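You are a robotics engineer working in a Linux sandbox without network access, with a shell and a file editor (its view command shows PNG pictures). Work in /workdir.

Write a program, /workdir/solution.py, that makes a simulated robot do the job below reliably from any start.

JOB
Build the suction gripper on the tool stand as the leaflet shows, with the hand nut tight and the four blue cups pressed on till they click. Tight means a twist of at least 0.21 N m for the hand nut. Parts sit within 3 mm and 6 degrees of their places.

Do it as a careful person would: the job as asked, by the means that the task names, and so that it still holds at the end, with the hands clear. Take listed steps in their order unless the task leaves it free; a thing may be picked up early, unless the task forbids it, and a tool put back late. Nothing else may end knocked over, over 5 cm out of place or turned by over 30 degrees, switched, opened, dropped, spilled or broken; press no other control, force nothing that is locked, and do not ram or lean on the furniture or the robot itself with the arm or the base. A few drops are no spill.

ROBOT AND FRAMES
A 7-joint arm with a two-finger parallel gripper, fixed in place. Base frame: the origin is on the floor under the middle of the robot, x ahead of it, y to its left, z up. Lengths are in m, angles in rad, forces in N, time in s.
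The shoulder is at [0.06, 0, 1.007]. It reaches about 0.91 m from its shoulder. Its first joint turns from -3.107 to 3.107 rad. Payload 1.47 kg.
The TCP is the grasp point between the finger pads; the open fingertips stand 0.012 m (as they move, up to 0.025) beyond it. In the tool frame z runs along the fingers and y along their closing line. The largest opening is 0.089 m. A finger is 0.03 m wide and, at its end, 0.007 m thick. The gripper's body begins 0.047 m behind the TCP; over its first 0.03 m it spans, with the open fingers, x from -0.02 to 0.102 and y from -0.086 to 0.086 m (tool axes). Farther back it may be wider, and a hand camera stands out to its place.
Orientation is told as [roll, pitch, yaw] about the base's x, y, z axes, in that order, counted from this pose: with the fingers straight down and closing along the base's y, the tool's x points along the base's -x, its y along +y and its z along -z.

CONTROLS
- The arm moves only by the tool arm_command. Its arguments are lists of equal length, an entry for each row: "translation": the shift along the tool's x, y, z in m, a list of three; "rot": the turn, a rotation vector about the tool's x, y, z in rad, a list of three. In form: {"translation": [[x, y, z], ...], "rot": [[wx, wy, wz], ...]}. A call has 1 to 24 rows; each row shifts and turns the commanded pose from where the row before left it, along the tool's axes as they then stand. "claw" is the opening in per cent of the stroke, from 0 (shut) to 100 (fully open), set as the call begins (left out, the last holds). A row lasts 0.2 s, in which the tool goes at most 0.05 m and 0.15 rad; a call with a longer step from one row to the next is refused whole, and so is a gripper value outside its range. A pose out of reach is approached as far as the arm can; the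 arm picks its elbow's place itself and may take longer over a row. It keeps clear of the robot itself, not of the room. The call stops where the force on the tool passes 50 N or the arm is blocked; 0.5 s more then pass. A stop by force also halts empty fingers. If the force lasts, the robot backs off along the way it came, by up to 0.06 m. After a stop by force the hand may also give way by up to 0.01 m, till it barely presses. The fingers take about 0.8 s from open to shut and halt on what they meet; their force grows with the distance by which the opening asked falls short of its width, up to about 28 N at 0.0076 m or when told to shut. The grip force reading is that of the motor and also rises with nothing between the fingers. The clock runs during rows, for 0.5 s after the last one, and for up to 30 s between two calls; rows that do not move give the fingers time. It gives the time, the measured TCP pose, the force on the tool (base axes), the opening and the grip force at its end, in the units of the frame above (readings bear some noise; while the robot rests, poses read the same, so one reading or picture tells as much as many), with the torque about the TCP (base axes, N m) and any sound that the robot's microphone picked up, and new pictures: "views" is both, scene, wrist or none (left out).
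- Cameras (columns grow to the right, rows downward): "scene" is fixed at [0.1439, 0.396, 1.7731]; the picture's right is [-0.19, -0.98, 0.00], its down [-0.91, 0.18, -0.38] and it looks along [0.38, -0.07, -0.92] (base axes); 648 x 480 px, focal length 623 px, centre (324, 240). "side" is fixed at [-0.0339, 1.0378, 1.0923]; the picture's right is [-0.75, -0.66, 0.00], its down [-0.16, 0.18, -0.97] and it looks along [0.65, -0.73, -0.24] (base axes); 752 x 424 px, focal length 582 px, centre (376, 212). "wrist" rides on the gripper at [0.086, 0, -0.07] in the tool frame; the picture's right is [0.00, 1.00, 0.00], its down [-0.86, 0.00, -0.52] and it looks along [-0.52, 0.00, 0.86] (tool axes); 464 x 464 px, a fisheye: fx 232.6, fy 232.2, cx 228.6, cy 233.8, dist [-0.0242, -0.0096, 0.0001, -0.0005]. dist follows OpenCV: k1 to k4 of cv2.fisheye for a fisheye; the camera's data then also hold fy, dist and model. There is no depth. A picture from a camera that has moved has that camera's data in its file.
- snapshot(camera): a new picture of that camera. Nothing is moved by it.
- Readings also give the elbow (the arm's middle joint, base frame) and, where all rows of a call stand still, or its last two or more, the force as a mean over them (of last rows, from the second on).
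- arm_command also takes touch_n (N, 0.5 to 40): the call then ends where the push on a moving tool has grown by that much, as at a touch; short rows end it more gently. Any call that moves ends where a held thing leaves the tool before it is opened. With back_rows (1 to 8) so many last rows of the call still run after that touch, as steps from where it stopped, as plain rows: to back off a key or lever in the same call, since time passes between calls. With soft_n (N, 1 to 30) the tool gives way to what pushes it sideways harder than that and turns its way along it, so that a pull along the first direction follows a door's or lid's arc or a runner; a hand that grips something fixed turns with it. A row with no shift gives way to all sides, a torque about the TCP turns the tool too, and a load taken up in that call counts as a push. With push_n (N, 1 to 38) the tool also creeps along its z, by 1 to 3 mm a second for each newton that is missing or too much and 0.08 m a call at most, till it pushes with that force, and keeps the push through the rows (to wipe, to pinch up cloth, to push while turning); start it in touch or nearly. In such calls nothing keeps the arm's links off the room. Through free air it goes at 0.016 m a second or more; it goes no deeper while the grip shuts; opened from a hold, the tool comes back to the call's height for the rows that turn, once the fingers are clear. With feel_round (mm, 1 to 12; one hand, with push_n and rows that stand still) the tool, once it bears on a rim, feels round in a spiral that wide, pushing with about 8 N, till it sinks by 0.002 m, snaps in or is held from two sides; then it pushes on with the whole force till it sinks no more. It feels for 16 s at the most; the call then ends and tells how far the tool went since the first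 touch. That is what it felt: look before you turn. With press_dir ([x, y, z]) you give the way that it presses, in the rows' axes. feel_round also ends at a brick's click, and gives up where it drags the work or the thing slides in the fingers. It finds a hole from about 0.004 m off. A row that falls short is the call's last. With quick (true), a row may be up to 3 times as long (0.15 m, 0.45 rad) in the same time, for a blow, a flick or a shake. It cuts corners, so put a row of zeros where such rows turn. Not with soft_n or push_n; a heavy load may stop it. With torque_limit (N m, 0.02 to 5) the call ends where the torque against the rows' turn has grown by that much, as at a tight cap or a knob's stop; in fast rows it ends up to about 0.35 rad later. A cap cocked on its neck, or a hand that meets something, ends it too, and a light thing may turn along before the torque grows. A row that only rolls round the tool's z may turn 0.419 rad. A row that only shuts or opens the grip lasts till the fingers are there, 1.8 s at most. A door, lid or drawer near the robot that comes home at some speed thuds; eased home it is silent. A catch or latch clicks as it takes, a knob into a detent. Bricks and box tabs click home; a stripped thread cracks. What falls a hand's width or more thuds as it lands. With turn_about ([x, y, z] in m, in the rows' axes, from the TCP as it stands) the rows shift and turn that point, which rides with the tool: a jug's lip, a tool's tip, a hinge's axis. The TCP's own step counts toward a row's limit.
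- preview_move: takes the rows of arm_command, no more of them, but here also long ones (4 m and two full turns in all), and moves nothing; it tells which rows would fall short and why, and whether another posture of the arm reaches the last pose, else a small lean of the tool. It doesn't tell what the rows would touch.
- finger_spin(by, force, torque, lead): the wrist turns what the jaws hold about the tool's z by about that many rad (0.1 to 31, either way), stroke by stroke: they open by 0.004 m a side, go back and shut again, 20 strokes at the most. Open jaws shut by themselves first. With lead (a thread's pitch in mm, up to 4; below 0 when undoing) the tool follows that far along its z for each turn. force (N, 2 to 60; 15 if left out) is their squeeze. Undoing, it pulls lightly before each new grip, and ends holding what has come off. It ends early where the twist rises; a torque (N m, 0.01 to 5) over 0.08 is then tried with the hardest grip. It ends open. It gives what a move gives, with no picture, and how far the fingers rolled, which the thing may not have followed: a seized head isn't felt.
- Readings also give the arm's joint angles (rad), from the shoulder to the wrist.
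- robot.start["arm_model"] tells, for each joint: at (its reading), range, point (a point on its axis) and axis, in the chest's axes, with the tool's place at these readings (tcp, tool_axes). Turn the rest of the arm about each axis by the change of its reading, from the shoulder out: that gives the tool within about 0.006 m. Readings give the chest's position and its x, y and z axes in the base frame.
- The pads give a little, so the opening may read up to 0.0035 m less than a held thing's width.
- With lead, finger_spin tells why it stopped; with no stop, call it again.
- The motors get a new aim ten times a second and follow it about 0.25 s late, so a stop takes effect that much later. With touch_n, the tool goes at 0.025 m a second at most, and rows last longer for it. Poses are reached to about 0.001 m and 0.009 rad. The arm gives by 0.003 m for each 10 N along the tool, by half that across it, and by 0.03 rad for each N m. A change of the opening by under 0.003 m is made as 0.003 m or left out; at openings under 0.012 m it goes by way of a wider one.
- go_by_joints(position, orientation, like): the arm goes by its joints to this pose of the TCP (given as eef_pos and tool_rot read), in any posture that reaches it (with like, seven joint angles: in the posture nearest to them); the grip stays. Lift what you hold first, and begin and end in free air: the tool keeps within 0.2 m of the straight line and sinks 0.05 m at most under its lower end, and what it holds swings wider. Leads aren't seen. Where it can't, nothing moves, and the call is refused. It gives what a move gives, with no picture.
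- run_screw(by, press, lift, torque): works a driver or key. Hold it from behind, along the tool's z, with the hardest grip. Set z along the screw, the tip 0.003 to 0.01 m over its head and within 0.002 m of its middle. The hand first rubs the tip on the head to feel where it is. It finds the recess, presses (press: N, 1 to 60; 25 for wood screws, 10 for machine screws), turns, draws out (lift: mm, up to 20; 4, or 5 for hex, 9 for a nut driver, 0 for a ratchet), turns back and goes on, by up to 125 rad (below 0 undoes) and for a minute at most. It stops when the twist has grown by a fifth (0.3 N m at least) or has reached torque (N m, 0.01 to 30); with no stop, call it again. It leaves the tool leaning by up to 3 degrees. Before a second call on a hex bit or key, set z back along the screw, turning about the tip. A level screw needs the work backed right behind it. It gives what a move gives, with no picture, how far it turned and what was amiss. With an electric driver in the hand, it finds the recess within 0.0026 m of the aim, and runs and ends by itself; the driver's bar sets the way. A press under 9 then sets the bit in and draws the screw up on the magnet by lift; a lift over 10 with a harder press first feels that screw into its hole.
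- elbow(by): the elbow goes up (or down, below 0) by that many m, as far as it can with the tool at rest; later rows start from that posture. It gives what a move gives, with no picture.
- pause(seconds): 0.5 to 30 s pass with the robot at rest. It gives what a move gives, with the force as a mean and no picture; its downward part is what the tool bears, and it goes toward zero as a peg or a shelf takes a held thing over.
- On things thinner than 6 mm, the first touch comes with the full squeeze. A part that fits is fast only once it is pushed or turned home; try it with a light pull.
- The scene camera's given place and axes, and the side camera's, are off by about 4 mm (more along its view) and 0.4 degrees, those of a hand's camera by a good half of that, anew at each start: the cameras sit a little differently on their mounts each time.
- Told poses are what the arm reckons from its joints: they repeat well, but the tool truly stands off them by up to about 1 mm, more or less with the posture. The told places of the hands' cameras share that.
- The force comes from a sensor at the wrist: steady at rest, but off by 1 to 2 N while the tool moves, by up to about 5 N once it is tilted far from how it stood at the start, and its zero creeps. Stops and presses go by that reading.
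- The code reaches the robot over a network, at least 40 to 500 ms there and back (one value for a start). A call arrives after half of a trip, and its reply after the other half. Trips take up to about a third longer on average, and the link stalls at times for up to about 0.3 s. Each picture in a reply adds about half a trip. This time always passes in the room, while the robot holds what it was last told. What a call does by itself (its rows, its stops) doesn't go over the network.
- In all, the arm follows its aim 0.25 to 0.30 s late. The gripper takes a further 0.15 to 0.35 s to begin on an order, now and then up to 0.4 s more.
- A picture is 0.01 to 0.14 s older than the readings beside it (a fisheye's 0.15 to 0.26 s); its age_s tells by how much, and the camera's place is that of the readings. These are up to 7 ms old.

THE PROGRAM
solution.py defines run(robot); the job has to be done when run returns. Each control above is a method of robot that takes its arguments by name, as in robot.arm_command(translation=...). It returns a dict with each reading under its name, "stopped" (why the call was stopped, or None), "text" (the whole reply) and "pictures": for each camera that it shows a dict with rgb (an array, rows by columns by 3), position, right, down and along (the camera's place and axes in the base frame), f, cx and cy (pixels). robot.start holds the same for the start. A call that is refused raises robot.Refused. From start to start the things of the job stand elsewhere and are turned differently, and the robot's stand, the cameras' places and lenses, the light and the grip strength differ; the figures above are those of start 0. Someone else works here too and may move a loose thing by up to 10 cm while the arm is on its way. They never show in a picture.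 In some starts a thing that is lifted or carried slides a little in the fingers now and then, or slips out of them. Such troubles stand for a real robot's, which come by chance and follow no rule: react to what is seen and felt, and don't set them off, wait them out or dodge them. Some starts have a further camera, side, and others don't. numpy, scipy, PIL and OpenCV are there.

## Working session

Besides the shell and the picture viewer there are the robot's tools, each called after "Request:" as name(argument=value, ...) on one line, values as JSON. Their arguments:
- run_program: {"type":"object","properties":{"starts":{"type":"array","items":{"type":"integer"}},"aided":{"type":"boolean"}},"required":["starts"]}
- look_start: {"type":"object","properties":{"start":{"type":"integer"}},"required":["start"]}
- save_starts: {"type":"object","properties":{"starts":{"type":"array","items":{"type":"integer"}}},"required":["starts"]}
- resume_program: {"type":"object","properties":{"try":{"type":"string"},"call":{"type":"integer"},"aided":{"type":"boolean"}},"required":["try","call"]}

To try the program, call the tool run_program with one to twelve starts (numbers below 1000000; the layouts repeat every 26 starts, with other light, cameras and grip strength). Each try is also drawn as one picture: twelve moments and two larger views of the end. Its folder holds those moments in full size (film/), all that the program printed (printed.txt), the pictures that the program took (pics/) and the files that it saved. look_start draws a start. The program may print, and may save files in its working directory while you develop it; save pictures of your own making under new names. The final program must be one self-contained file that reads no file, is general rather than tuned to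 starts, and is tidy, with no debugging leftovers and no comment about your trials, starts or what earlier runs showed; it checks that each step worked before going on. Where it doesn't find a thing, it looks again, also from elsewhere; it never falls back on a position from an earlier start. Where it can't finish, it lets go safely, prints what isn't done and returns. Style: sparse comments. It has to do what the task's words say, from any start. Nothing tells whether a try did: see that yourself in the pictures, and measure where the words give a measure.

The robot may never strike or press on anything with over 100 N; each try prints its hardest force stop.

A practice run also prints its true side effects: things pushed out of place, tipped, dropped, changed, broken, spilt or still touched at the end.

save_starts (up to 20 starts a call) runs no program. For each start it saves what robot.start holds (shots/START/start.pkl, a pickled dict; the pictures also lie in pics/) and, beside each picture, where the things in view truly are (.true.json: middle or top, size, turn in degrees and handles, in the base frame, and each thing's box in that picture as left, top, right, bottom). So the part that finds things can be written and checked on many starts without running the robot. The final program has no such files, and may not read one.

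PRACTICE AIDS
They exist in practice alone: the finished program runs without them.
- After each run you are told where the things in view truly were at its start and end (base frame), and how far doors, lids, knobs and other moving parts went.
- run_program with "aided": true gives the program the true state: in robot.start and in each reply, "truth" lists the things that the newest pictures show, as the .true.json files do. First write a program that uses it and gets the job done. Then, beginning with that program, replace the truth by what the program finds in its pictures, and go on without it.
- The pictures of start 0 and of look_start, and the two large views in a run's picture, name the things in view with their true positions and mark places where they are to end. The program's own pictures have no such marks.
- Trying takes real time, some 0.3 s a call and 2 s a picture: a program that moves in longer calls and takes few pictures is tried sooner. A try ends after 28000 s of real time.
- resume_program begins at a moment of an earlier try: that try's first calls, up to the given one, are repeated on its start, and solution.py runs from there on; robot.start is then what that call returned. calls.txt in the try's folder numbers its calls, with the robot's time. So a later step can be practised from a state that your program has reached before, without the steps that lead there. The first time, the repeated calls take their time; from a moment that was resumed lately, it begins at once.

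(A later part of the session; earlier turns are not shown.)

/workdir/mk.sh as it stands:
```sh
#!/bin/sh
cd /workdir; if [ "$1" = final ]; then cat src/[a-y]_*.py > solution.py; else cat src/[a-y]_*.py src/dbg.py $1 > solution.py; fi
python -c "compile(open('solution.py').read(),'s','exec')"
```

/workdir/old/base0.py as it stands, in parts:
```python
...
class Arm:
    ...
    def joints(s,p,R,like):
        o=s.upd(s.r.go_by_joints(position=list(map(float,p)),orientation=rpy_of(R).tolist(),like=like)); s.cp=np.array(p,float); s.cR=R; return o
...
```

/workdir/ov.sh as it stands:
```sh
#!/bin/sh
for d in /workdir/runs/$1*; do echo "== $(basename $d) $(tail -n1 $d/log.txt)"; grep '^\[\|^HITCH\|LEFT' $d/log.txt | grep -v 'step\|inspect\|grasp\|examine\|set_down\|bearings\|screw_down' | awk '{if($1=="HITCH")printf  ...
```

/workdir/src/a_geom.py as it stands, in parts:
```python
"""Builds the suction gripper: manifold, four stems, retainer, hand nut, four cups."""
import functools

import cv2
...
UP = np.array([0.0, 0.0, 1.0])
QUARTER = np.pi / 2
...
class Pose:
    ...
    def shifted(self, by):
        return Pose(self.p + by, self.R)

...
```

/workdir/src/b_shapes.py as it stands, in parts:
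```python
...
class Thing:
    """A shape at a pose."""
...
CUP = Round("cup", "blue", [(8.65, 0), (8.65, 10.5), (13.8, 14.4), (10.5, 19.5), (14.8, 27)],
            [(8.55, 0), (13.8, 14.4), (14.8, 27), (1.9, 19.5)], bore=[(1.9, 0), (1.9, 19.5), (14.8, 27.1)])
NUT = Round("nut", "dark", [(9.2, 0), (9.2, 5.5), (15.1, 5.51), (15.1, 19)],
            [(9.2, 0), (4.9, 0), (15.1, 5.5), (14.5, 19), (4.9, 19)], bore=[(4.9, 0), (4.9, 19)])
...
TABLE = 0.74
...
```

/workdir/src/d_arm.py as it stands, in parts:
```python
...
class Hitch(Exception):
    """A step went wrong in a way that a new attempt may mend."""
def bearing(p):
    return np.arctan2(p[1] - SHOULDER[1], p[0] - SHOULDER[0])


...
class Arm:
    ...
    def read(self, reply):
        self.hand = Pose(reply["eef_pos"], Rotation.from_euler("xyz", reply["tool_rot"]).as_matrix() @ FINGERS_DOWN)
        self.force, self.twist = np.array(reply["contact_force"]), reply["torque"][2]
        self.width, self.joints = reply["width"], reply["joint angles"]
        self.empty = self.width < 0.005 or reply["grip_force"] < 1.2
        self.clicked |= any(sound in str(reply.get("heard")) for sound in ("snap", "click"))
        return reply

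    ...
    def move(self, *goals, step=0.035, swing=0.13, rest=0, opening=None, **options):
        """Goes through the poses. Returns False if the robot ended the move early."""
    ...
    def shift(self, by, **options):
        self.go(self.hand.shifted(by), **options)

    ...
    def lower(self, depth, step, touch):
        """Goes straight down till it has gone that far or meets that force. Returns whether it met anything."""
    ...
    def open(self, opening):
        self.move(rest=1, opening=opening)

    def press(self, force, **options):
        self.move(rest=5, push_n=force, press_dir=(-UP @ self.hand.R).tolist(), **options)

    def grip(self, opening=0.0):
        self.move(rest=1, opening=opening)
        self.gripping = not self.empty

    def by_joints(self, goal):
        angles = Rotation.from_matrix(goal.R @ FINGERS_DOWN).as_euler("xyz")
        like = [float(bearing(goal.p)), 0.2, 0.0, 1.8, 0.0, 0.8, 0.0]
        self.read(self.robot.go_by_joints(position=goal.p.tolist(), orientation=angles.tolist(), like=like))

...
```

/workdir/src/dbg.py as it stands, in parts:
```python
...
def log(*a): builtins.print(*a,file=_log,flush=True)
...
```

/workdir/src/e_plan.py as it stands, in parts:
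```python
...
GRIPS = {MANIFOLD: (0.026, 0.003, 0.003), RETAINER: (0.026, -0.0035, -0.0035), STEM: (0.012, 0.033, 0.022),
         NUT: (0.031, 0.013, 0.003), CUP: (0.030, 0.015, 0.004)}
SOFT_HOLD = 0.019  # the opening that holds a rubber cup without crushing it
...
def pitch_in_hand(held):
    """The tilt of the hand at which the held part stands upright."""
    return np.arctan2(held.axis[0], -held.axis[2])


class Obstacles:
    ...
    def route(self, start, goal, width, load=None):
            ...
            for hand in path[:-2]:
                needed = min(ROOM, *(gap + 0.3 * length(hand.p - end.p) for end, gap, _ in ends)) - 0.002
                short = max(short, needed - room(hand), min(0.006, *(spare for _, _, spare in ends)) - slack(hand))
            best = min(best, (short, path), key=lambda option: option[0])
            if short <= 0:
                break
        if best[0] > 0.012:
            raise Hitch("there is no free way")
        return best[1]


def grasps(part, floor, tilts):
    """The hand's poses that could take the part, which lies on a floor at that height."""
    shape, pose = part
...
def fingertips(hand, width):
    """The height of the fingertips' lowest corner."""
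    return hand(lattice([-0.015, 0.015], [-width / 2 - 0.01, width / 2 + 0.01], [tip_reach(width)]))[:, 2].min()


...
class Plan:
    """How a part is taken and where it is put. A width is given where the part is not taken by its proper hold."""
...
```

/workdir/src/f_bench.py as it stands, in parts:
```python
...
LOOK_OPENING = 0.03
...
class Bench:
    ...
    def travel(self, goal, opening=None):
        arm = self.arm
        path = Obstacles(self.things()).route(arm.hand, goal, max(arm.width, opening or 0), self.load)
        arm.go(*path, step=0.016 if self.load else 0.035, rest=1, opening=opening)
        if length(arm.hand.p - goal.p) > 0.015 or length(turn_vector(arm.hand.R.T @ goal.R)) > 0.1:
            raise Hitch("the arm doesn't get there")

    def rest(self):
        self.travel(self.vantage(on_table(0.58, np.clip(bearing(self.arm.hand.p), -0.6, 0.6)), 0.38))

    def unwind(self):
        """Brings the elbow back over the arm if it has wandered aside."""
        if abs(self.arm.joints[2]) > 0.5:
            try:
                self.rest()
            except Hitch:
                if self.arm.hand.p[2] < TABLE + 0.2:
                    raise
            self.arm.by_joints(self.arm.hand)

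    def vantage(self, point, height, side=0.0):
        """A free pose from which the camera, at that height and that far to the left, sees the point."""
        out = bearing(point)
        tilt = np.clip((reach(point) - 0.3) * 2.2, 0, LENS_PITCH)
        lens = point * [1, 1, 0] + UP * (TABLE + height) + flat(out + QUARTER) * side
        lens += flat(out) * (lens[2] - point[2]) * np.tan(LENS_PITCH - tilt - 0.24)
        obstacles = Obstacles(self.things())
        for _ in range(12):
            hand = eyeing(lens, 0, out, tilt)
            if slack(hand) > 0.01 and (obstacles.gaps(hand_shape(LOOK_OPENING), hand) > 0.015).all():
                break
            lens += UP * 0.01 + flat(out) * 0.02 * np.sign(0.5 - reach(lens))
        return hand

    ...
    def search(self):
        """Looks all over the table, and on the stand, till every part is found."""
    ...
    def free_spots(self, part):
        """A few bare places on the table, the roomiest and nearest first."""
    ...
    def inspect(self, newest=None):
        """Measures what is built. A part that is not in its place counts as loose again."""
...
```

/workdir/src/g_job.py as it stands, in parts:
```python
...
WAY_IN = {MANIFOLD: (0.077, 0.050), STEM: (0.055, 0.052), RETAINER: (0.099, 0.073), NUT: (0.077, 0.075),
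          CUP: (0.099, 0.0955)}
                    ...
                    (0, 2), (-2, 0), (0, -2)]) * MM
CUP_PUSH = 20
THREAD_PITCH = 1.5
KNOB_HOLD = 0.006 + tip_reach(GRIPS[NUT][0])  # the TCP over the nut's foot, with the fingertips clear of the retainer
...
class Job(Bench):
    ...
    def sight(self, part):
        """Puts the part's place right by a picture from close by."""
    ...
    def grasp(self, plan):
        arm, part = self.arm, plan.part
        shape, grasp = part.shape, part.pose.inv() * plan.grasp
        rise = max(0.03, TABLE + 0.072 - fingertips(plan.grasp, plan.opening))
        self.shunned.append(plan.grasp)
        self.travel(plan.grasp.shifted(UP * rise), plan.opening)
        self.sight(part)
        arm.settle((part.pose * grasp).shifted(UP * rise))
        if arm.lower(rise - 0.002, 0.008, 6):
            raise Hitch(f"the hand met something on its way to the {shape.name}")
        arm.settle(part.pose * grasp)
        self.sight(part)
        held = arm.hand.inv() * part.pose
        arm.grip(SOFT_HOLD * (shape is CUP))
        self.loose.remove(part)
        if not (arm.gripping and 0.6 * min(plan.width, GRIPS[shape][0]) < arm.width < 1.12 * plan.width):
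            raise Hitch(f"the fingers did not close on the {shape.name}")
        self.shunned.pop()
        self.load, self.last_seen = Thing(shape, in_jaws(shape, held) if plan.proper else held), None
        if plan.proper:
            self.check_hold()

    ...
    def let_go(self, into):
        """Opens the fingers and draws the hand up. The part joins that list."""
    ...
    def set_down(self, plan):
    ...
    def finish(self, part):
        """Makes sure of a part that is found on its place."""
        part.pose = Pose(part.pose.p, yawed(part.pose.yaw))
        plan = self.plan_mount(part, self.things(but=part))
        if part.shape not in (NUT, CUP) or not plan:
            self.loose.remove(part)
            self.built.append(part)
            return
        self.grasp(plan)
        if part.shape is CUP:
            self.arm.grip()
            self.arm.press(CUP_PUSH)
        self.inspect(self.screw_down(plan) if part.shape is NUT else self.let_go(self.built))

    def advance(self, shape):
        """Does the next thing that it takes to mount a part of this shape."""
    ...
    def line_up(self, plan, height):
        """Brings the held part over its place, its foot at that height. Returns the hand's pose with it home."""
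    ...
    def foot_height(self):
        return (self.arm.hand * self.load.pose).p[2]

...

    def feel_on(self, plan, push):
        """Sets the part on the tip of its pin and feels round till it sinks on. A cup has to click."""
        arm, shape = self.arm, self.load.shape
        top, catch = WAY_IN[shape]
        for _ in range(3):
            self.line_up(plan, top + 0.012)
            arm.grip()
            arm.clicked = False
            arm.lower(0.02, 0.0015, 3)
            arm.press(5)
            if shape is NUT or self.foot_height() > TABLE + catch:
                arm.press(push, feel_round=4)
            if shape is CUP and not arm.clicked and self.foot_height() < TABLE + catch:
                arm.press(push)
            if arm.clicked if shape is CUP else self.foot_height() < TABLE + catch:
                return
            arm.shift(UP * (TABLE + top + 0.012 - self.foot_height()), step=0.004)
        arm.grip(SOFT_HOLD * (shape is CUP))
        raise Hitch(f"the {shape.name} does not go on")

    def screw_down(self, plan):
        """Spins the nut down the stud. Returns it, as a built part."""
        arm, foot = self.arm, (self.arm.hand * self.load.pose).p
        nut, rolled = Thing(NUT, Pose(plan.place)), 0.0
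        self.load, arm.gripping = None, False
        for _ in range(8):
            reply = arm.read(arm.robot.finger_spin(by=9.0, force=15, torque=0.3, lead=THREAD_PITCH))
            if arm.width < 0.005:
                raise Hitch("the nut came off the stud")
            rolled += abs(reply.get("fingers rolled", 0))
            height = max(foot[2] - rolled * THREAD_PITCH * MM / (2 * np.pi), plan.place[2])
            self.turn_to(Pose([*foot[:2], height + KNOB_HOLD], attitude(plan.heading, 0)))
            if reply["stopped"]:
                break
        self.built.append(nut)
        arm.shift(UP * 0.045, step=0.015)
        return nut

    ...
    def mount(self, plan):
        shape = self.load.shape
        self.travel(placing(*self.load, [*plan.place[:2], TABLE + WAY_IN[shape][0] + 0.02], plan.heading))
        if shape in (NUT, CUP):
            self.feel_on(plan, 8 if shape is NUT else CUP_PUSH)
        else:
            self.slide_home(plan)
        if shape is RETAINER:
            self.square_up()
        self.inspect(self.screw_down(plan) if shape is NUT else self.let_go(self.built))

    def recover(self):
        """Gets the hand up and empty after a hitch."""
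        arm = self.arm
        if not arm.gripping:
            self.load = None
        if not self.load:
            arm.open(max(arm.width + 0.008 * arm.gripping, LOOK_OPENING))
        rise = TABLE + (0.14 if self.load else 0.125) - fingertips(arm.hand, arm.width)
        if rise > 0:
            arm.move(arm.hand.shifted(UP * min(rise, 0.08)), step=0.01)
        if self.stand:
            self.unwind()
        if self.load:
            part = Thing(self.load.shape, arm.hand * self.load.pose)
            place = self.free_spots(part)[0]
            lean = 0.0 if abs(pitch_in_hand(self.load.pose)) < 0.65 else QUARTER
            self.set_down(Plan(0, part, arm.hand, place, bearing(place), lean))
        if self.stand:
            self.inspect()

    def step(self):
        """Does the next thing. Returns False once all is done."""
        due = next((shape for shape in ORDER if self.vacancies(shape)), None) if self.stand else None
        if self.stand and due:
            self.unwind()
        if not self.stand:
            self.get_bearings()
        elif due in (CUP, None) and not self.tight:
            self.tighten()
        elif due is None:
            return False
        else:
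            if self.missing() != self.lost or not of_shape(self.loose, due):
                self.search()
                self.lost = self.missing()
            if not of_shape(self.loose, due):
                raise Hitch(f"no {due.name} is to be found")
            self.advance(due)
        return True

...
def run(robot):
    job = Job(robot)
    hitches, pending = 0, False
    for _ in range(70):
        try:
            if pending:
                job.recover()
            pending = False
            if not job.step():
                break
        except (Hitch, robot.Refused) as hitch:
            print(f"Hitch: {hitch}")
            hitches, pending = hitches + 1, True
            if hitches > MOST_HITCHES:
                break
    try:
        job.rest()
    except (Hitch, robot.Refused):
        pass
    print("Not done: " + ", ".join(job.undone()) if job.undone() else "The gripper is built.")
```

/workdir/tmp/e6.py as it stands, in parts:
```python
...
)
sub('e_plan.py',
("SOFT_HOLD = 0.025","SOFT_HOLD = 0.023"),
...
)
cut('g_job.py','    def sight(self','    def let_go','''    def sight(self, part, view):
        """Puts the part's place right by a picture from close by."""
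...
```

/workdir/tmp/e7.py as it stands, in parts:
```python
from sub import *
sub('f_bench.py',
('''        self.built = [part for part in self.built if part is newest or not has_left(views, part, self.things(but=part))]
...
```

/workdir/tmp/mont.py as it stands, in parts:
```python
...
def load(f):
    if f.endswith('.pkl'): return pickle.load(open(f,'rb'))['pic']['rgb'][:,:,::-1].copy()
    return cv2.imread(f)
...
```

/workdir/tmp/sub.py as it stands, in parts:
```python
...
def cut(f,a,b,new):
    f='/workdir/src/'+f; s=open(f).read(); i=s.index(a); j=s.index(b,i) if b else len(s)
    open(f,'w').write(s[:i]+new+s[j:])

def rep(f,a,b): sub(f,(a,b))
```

```bash
cd /workdir && for d in runs/028* runs/026*; do python3 - $d <<'E'
import re,sys
L=open(sys.argv[1]+'/log.txt').read().split('\n')
ph='';out=[];prev=0
for l in L:
    if l.startswith('['): ph=' '.join(l.split()[1:3])
    m=re.search(r'^  [.+](\d+) (\w+).* j(-?[\d.]+)',l)
    if m:
        j=float(m.group(3))
        if abs(j)>0.55 and (abs(prev)<=0.55 or abs(j)>abs(prev)+0.3): out.append(f'{m.group(1)}:{j}({ph[:12]})')
        prev=j
print(sys.argv[1][5:],' '.join(out)[:600])
E
done
```

```text
028_start277 24:0.9(examine mani) 36:0.6(grasp t=73.4) 112:1.0(inspect t=19) 116:1.0(examine stem) 139:1.0(inspect stem) 143:0.9(examine stem) 170:2.3(step t=291.9) 174:0.6(examine stem) 188:0.6(grasp t=305.) 189:0.9(mount t=321.) 200:0.7(examine stem) 202:1.1(examine stem) 224:-0.6(examine stem) 250:-1.0(inspect stem) 288:-1.3(examine nut) 408:0.6(step t=841.2) 411:0.6(examine cup) 430:1.1(inspect t=87) 434:0.6(overview t=8) 446:0.6(overview t=8) 479:2.0(grasp t=958.) 492:2.6(set_down t=9) 503:0.9(examine cup) 521:0.9(inspect t=10) 527:0.8(examine cup) 541:-1.2(set_down t=1) 551:0.9(examine cup) 577:0.8(e
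028_start278 53:0.6(step t=112.7) 78:0.6(inspect stem) 84:0.8(examine stem) 88:0.6(grasp t=173.) 109:0.6(inspect stem) 176:0.8(inspect stem) 287:0.6(examine cup) 316:0.7(inspect cup) 320:1.0(examine cup) 345:0.6(inspect cup) 351:1.1(examine cup) 431:2.3(recover t=88)
028_start279 24:-0.8(examine stem) 46:0.9(inspect t=94) 50:1.0(examine stem) 54:1.9(grasp t=105.) 64:2.4(set_down t=1) 132:-0.6(inspect mani) 135:0.6(step t=220.6) 138:1.1(examine stem) 158:-0.6(examine stem) 202:0.6(mount t=323.) 236:0.6(inspect stem) 276:0.6(inspect stem) 282:0.6(examine reta) 391:-0.6(grasp t=770.) 414:-0.6(inspect cup) 546:0.6(inspect cup)
028_start283 126:0.7(examine stem) 256:-0.6(mount t=481.) 350:1.3(examine cup) 428:0.9(examine cup) 460:0.7(examine cup) 473:1.3(set_down t=1) 481:2.4(step t=1070.) 486:0.9(examine cup) 499:0.6(set_down t=1) 509:1.0(examine cup) 536:2.5(step t=1182.) 538:0.8(examine cup)
028_start286 183:0.6(mount t=319.) 200:0.6(examine stem) 202:1.1(examine stem) 224:1.2(inspect stem) 355:0.8(examine cup) 387:-1.1(examine cup) 416:-0.6(inspect cup) 421:0.6(step t=862.0) 424:0.9(examine cup) 453:1.1(inspect cup) 459:0.6(examine cup) 472:0.6(mount t=947.) 488:0.9(inspect cup)
028_start287 49:-0.9(examine mani) 70:-2.3(recover t=13) 72:0.8(inspect t=14) 78:-0.8(examine mani) 92:-0.9(mount t=175.) 116:-1.2(inspect mani) 146:0.6(inspect stem) 152:-0.7(examine stem) 173:-0.8(inspect stem) 177:0.6(examine stem) 196:0.8(mount t=335.) 252:1.0(inspect stem) 294:-0.6(inspect reta) 300:0.7(examine nut) 312:1.0(mount t=511.) 367:-0.9(grasp t=765.) 423:-0.7(inspect cup) 429:0.8(examine cup) 458:0.9(examine cup) 484:1.1(inspect cup)
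028_start288 49:1.4(examine mani) 51:2.2(grasp t=121.) 160:-0.6(examine stem) 189:0.8(examine stem) 210:0.9(inspect stem) 215:0.6(step t=385.0) 246:0.7(examine nut)
028_start289 82:-0.9(examine stem) 128:0.6(inspect stem) 132:0.6(examine stem) 150:0.7(mount t=247.) 177:-0.7(mount t=290.) 190:-1.1(inspect reta) 196:0.7(examine nut) 209:1.0(mount t=344.) 347:0.6(mount t=704.) 362:0.9(inspect cup) 366:2.1(examine cup)
028_start290 78:-0.7(inspect mani) 81:0.6(step t=153.9) 84:1.1(examine stem) 115:0.8(examine stem) 144:0.7(examine stem) 166:1.5(inspect stem) 168:1.9(inspect stem) 170:2.3(step t=290.5) 174:0.6(examine stem) 184:0.6(grasp t=304.) 218:1.4(inspect stem) 323:1.1(examine cup) 334:0.6(grasp t=681.) 335:0.9(mount t=695.) 353:1.1(examine cup) 404:0.7(set_down t=8) 417:1.0(examine cup) 455:0.9(examine cup) 459:0.8(grasp t=901.) 480:1.4(inspect cup) 486:2.2(examine cup) 488:2.8(examine cup) 512:-1.1(examine cup) 529:0.7(set_down t=1) 537:-0.9(examine cup) 541:-0.6(grasp t=1032) 551:-0.6(grasp t=1032)
028_start291 61:-0.8(grasp t=127.) 81:-0.9(inspect stem) 87:0.6(examine stem) 89:1.1(examine stem) 115:1.2(inspect stem) 121:2.1(examine stem) 123:2.8(examine stem) 150:2.7(step t=268.6) 154:0.7(examine stem) 176:1.3(inspect stem) 224:-0.6(examine nut) 354:-0.6(examine cup) 441:-0.9(examine cup) 443:-2.1(grasp t=900.) 454:-2.6(set_down t=9)
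028_start292 115:0.6(step t=246.7) 118:1.2(examine stem) 139:1.5(inspect stem) 141:1.9(inspect stem) 143:2.3(step t=298.3) 145:0.8(examine stem) 149:0.6(grasp t=311.) 183:0.8(inspect stem) 191:0.7(examine stem) 242:0.7(examine stem) 265:1.4(inspect stem) 299:0.7(examine nut) 311:0.6(grasp t=576.) 393:0.7(inspect cup) 399:0.9(examine cup) 430:0.8(examine cup) 463:0.6(examine cup) 478:0.7(inspect t=10) 482:0.6(overview t=1) 494:0.6(overview t=1) 500:0.7(grasp t=1081) 515:0.6(set_down t=1) 519:0.6(set_down t=1) 522:-0.8(examine cup) 526:-1.8(grasp t=1129) 539:-2.5(set_down t=1) 550:-0.9(examine cup) 554:-0.6(
028_start293 26:0.7(grasp t=78.9) 124:-0.6(examine stem) 151:-0.8(inspect stem) 157:0.6(examine stem) 211:-0.8(examine stem) 216:-1.8(grasp t=430.) 227:-2.4(set_down t=4) 240:0.9(examine stem) 270:1.3(inspect stem) 274:2.2(step t=540.0) 323:0.6(examine nut) 339:1.0(inspect t=66) 343:2.5(step t=665.8) 347:1.0(examine nut) 444:0.6(examine cup) 512:0.8(examine cup) 526:0.7(mount t=1167) 542:1.1(inspect cup)
026_start260 104:0.6(examine stem) 141:0.7(mount t=271.) 157:1.1(examine stem) 231:1.2(inspect stem) 237:1.0(examine stem) 261:0.6(mount t=438.) 410:-1.1(examine cup) 437:-1.2(inspect cup) 443:-0.8(examine cup) 447:-0.6(grasp t=939.) 455:-0.6(grasp t=939.) 468:-0.7(inspect cup) 474:0.7(examine cup) 488:0.7(mount t=1009) 505:1.0(inspect cup)
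026_start277 24:0.9(examine mani) 35:0.6(grasp t=71.9) 50:0.6(inspect mani) 111:0.9(inspect stem) 115:0.9(examine stem) 135:0.9(inspect t=22) 138:0.6(step t=231.2) 141:0.6(examine stem) 157:1.1(mount t=257.) 169:0.6(step t=279.7) 171:1.3(examine stem) 184:1.0(inspect t=30) 188:1.2(examine stem) 202:0.7(inspect t=33) 205:0.6(step t=336.8) 206:1.3(examine stem) 218:0.8(inspect t=35) 222:1.2(examine stem) 235:0.6(inspect t=38) 238:0.6(step t=392.2) 239:1.3(examine stem) 254:0.8(inspect t=41) 257:0.6(step t=423.4) 258:1.3(examine stem)
026_start278 28:-0.6(overview t=3) 74:0.6(overview t=1) 264:-0.8(mount t=436.) 283:0.6(step t=468.6) 288:2.7(overview t=4) 307:2.7(overview t=5) 325:2.6(overview t=5) 341:2.0(overview t=5) 346:1.2(inspect t=58) 364:0.7(overview t=5) 366:1.6(overview t=5) 380:0.7(overview t=6) 384:1.6(overview t=6) 398:0.6(overview t=6) 402:1.6(overview t=6) 409:1.2(inspect t=68) 427:0.6(overview t=6) 429:1.6(overview t=6) 443:0.7(overview t=7) 447:1.6(overview t=7) 461:0.6(overview t=7) 465:1.6(overview t=7) 472:1.2(inspect t=78) 490:0.7(overview t=7) 492:1.6(overview t=7) 506:0.7(overview t=8) 510:1.6(overview t=8) 524:0.
026_start279 24:-0.8(examine stem) 81:-0.7(inspect mani) 84:0.6(step t=150.9) 87:1.1(examine stem) 119:0.7(examine stem) 149:0.8(examine stem) 204:1.0(inspect stem) 210:0.7(examine reta) 301:-0.6(grasp t=628.) 316:0.9(inspect t=65) 322:0.6(examine cup) 336:0.6(recover t=67) 341:1.0(inspect t=68) 347:0.6(examine cup) 359:0.6(grasp t=699.) 387:1.2(inspect cup) 391:1.0(examine cup) 410:2.3(recover t=77) 414:1.1(inspect t=78) 418:0.9(examine cup) 449:0.6(step t=842.2) 455:0.7(grasp t=850.) 468:-0.6(recover t=86) 469:-0.9(inspect t=87) 475:-0.9(examine cup) 499:-1.1(inspect cup) 503:1.7(examine cup) 519:0.6(ins
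026_start280 72:-0.9(examine stem) 94:-0.8(inspect stem) 100:0.6(examine stem) 113:0.9(mount t=191.) 130:2.5(step t=217.7) 134:0.7(examine stem) 145:0.9(mount t=241.) 151:1.3(inspect stem) 159:1.0(examine stem) 200:1.2(inspect stem) 324:0.6(examine cup) 348:0.7(overview t=7) 360:0.6(overview t=7) 362:1.2(examine cup) 377:1.0(inspect t=74) 381:2.5(step t=749.6) 385:1.4(examine cup) 387:2.5(grasp t=760.) 399:2.8(recover t=77) 401:1.0(inspect t=78) 405:2.4(step t=792.8) 409:1.5(examine cup) 411:2.6(grasp t=805.) 437:1.1(examine cup) 460:-0.7(examine cup) 488:-0.8(inspect cup) 496:0.6(examine cup) 508:0.9(moun
026_start281 48:0.6(examine mani) 155:0.8(inspect stem) 159:1.6(examine stem) 182:0.9(inspect stem) 202:0.6(mount t=317.) 243:-1.0(inspect reta) 260:0.7(mount t=414.) 342:-0.6(inspect cup) 348:0.8(examine cup) 373:1.1(inspect cup) 379:0.6(examine cup) 391:0.8(mount t=766.) 406:1.2(inspect cup) 410:0.7(examine cup) 425:0.7(mount t=816.)
026_start282 24:0.7(examine mani) 46:0.7(examine mani) 69:0.6(examine mani) 199:0.6(step t=296.2) 228:0.7(examine stem) 241:0.9(mount t=351.) 277:0.7(examine stem) 348:-0.7(examine stem) 369:-0.6(examine stem) 420:-0.7(grasp t=579.) 431:-1.2(mount t=592.) 442:-1.2(mount t=592.) 443:-2.2(inspect reta) 451:0.8(examine nut) 501:0.6(inspect nut) 504:0.6(step t=860.1) 516:0.6(examine cup) 546:0.8(inspect cup) 550:0.9(examine cup) 554:1.2(grasp t=936.) 579:2.1(inspect cup) 581:2.5(inspect cup) 587:0.7(examine cup) 600:0.9(mount t=1008) 643:0.7(examine cup) 655:0.7(mount t=1093)
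026_start283 79:-0.6(mount t=177.) 95:-0.6(mount t=177.) 151:-0.8(examine stem) 270:0.6(inspect t=50) 280:0.6(recover t=51) 282:0.6(inspect t=52) 292:0.8(inspect t=54) 318:0.6(inspect t=58)
026_start284 24:0.8(examine mani) 34:0.6(grasp t=81.5) 37:0.6(mount t=97.4) 67:0.6(mount t=97.4) 137:0.7(inspect stem) 202:0.6(inspect stem) 208:0.6(examine reta) 370:-0.6(inspect cup) 373:0.6(step t=887.7) 374:1.6(examine cup) 389:0.7(mount t=918.) 406:0.7(examine cup) 435:0.6(inspect cup)
026_start285 24:0.6(examine mani) 52:0.7(examine stem) 66:0.6(mount t=138.) 193:0.7(inspect stem) 198:0.6(step t=339.5) 358:0.6(examine cup) 391:0.7(examine cup) 417:0.8(inspect cup) 425:0.6(examine cup) 450:1.5(inspect cup) 452:2.1(inspect cup)
```

```bash
cd /workdir && ./ov.sh 028_start291; grep -n "HITCH\|Refused" runs/028_start291/log.txt | head; cat runs/028_start291/printed.txt | head -20
```

```text
== 028_start291 END 461 calls 1407 s
[1]overview [37]m [70]m [101]m [134]m [165]m [195]m [238]m [274]tighten [300]m [337]m [368]m LEFT cup !a part has been moved | [405]recover [415]move_aside:cup [442]move_aside:cup !the arm doesn't get there | [454]recover [456]recover [457]recover [458]recover [459]recover 
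539:HITCH a part has been moved
607:HITCH the arm doesn't get there
Hitch: a part has been moved
Hitch: the arm doesn't get there
Hitch: it found no way there; nothing moved
Hitch: it found no way there; nothing moved
Hitch: it found no way there; nothing moved
Hitch: it found no way there; nothing moved
Hitch: it found no way there; nothing moved
Not done: 1 x cup
```

```bash
cd /workdir && cat tmp/sub.py; ls runs | tail -5; cat runs/031*/printed.txt | head -40; cat runs/030*/printed.txt | head -40
```

```text
def sub(f,*pairs):
    f='/workdir/src/'+f; s=open(f).read()
    for a,b in pairs:
        assert a in s,(f,a)
        s=s.replace(a,b)
    open(f,'w').write(s)
def cut(f,a,b,new):
    f='/workdir/src/'+f; s=open(f).read(); i=s.index(a); j=s.index(b,i) if b else len(s)
    open(f,'w').write(s[:i]+new+s[j:])

def rep(f,a,b): sub(f,(a,b))
028_start292
028_start293
029_start278
030_start278
031_start278
soft 20 [ 1.7  1.3 -1.5] [-1.5 -1.4 18. ] rot [ 0.4 -0.8 -0.1] 
soft 1 [-0.7 -0.3 -1.7] [0.6 1.1 0.9] rot [-0.   0.1 -0. ] 
pull [-0.5 -0.4  2.9] [0.1 0.1 0.1] rot [-0.   0.1 -0. ] 
5 [-0.2  0.  -0.6] [-0.7 -0.2  5.2] rot [ 0.2 -0.2 -0.1] 
open [-0.3  0.  -0.5] [-0.1  0.5  0.4] rot [ 0.2 -0.2 -0.1] 
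grip [-0.3  0.  -0.4] [-0.2  0.   0.4] rot [ 0.2 -0.2 -0.1] 
soft 5 [-0.1  0.1 -0.5] [-1.6 -1.3  5.5] rot [ 0.2 -0.2 -0.1] 
soft 8 [-0.2  0.  -0.6] [-0.2 -0.6  7.8] rot [ 0.2 -0.5  0. ] 
soft 11 [-0.1  0.  -0.6] [-0.3 -0.3 10.7] rot [ 0.4 -0.6  0. ] 
soft 14 [-0.2  0.  -0.7] [ 0.   0.2 13.5] rot [ 0.5 -0.8  0. ] 
soft 17 [-0.2 -0.4 -1.6] [-0.9 -1.  15.1] rot [ 0.5 -0.8  0. ] SNAP
1 [-0.2 -0.4 -1.6] [-0.2  0.4  3.5] rot [ 0.3 -0.4 -0.1] SNAP
up [-0.2 -0.5 -1.6] [1.4 2.3 0.3] rot [ 0.2 -0.3 -0.1] SNAP
up [-0.3 -0.5 -1.6] [ 3.3  3.8 -1.4] rot [ 0.2 -0.2 -0. ] SNAP
up [-0.3 -0.5 -1.6] [ 4.9  4.7 -4.7] rot [ 0.2 -0.1 -0. ] SNAP
up [-0.4 -0.6 -1.6] [ 6.2  6.1 -8.4] rot [ 0.2 -0.1 -0. ] SNAP
up [-0.4 -0.6 -1.5] [  7.8   7.2 -11.4] rot [ 0.1 -0.  -0.1] SNAP
up [-0.5 -0.7 -1.5] [  9.4   8.6 -14.8] rot [ 0.1  0.1 -0.1] SNAP
up [-1.1 -1.5 10.4] [-0.1  0.5  0.1] rot [ 0.1 -0.1 -0.1] SNAP
up [-1.3 -1.5 12.6] [0.  0.5 0.2] rot [ 0.2 -0.2 -0.1] SNAP
up [-1.1 -1.5 14.8] [-0.1  0.3  0.3] rot [ 0.2 -0.2 -0.1] SNAP
start [0. 0. 0.] [-0.7 -0.1  1.1] rot [0. 0. 0.] 
soft 20 [ 1.7  1.3 -1.5] [-1.5 -1.4 18. ] rot [ 0.4 -0.8 -0.1] 
soft 2 [-0.7 -0.3 -1.7] [2.1 1.4 2.6] rot [ 0.1 -0.2 -0. ] 
open [-1.7 -0.7 -3.1] [0.  0.  0.5] rot [ 0.1 -0.2 -0. ] 
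up [-1.3 -1.4 37.1] [-0.1  0.2 -0.1] rot [ 0.1 -0.2 -0. ] 
[-0.349, 0.71, 1.045, 1.614, -0.654, 1.204, 0.4]
[0.143, 0.471, 0.361, 1.639, -0.187, 1.068, 0.119] None [0.233, 0.043, 1.2459]
elbow [-0.9 -1.5 36.6] [-0.2  0.2  0.2] rot [ 0.1  0.  -0.1] 
```

```bash
cd /workdir/tmp && python3 - <<'E'
from sub import *
g='g_job.py'
rep(g,"CUP_PUSH = 20\n","CUP_PUSHES = (8, 11, 14, 17, 20, 23)\nGIVE = 1.5  # the side force to which the hand gives way while it pushes\n")
rep(g,"""        self.travel(plan.grasp.shifted(UP * rise), plan.opening)
        self.sight(part)
""","""        self.travel(plan.grasp.shifted(UP * rise), plan.opening)
        if self.unwind(beyond=1.3):
            self.travel(plan.grasp.shifted(UP * rise), plan.opening)
        self.sight(part)
""")
rep(g,"""            self.arm.grip()
            self.arm.press(CUP_PUSH)
""","""            self.arm.grip()
            self.arm.clicked = False
            if not (self.withstands_pull() or self.click_on()):
                raise Hitch("the cup does not click")
""")
cut(g,"    def feel_on(self","    def screw_down",'''    def withstands_pull(self):
        """Pulls lightly on the held part and eases off again. Returns whether it stayed where it was."""
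        arm, start = self.arm, self.arm.hand.p[2]
        arm.shift(UP * 0.007, step=0.002, rest=1)
        stayed = arm.hand.p[2] < start + 0.0025
        arm.press(1, soft_n=GIVE)
        return stayed

    def click_on(self):
        """Pushes the held cup ever harder onto its stem. Returns whether it is fast."""
        arm = self.arm
        for _ in range(3):
            for force in CUP_PUSHES:
                if not arm.clicked:
                    arm.press(force, soft_n=GIVE)
            arm.press(1, soft_n=GIVE)
            if arm.clicked or self.withstands_pull():
                return True
            arm.press(5, soft_n=GIVE)
            arm.open(GRIPS[CUP][0] + 0.006)  # a new grip squares a cocked cup
            arm.grip()
        return False

    def feel_on(self, plan):
        """Sets the part on the tip of its pin and feels round till it sinks on. A cup has to click."""
        arm, shape = self.arm, self.load.shape
        top, catch = WAY_IN[shape]
        for _ in range(3):
            self.line_up(plan, top + 0.012)
            arm.grip()
            arm.clicked = False
            arm.lower(0.02, 0.0015, 3)
            arm.press(5)
            if shape is NUT or self.foot_height() > TABLE + catch:
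                arm.press(8 if shape is NUT else 20, feel_round=4)
            if (arm.clicked or self.foot_height() < TABLE + catch) and (shape is NUT or self.click_on()):
                return
            arm.shift(UP * (TABLE + top + 0.012 - self.foot_height()), step=0.004)
        arm.grip(SOFT_HOLD * (shape is CUP))
        raise Hitch(f"the {shape.name} does not go on")

''')
rep(g,"self.feel_on(plan, 8 if shape is NUT else CUP_PUSH)","self.feel_on(plan)")
cut(g,"    def recover(self","    def step(self",'''    def put_away(self):
        """Sets the held part on the first free spot that the arm gets to, or else straight down."""
        arm = self.arm
        part = Thing(self.load.shape, arm.hand * self.load.pose)
        lean = 0.0 if abs(pitch_in_hand(self.load.pose)) < 0.65 else QUARTER
        for place in self.free_spots(part):
            try:
                return self.set_down(Plan(0, part, arm.hand, place, bearing(place), lean))
            except Hitch:
                if not arm.gripping:
                    raise
        arm.lower(fingertips(arm.hand, arm.width) - TABLE, 0.003, 3)
        return self.let_go(self.loose)

    def free_hand(self):
        """Gets the hand up and empty."""
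        arm = self.arm
        if not arm.gripping:
            self.load = None
        if not self.load:
            arm.open(max(arm.width + 0.008 * arm.gripping, LOOK_OPENING))
        rise = TABLE + (0.14 if self.load else 0.125) - fingertips(arm.hand, arm.width)
        if rise > 0:
            arm.move(arm.hand.shifted(UP * min(rise, 0.08)), step=0.01)
        if self.load:
            self.put_away()

    def recover(self):
        self.free_hand()
        if self.stand:
            self.unwind()
            self.inspect()

''')
rep(g,"""    try:
        job.rest()
""","""    try:
        job.free_hand()
        job.rest()
""")
cut('f_bench.py',"    def unwind(self","    def vantage",'''    def unwind(self, beyond=0.5):
        """Brings the elbow back over the arm if it has wandered aside. Returns whether it had."""
        if abs(self.arm.joints[2]) < beyond:
            return False
        try:
            self.rest()
        except Hitch:
            if self.arm.hand.p[2] < TABLE + 0.2:
                raise
        with contextlib.suppress(self.arm.robot.Refused):
            self.arm.by_joints(self.arm.hand)
        return True

''')
rep('a_geom.py',"import functools\n","import contextlib\nimport functools\n")
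rep(g,"""    try:
        job.free_hand()
        job.rest()
    except (Hitch, robot.Refused):
        pass
""","""    with contextlib.suppress(Hitch, robot.Refused):
        job.free_hand()
    with contextlib.suppress(Hitch, robot.Refused):
        job.rest()
""")
rep('e_plan.py',"    return best\n\n\n\ndef plan_fetch","    return best\n\n\ndef plan_fetch")
E
cd .. && ./mk.sh && awk 'length>120{print FILENAME": "FNR": "length}' src/[a-y]_*.py | grep -v dbg
```

```text
src/b_shapes.py: 39: 127
src/b_shapes.py: 40: 123
src/e_plan.py: 189: 123
src/f_bench.py: 131: 122
```

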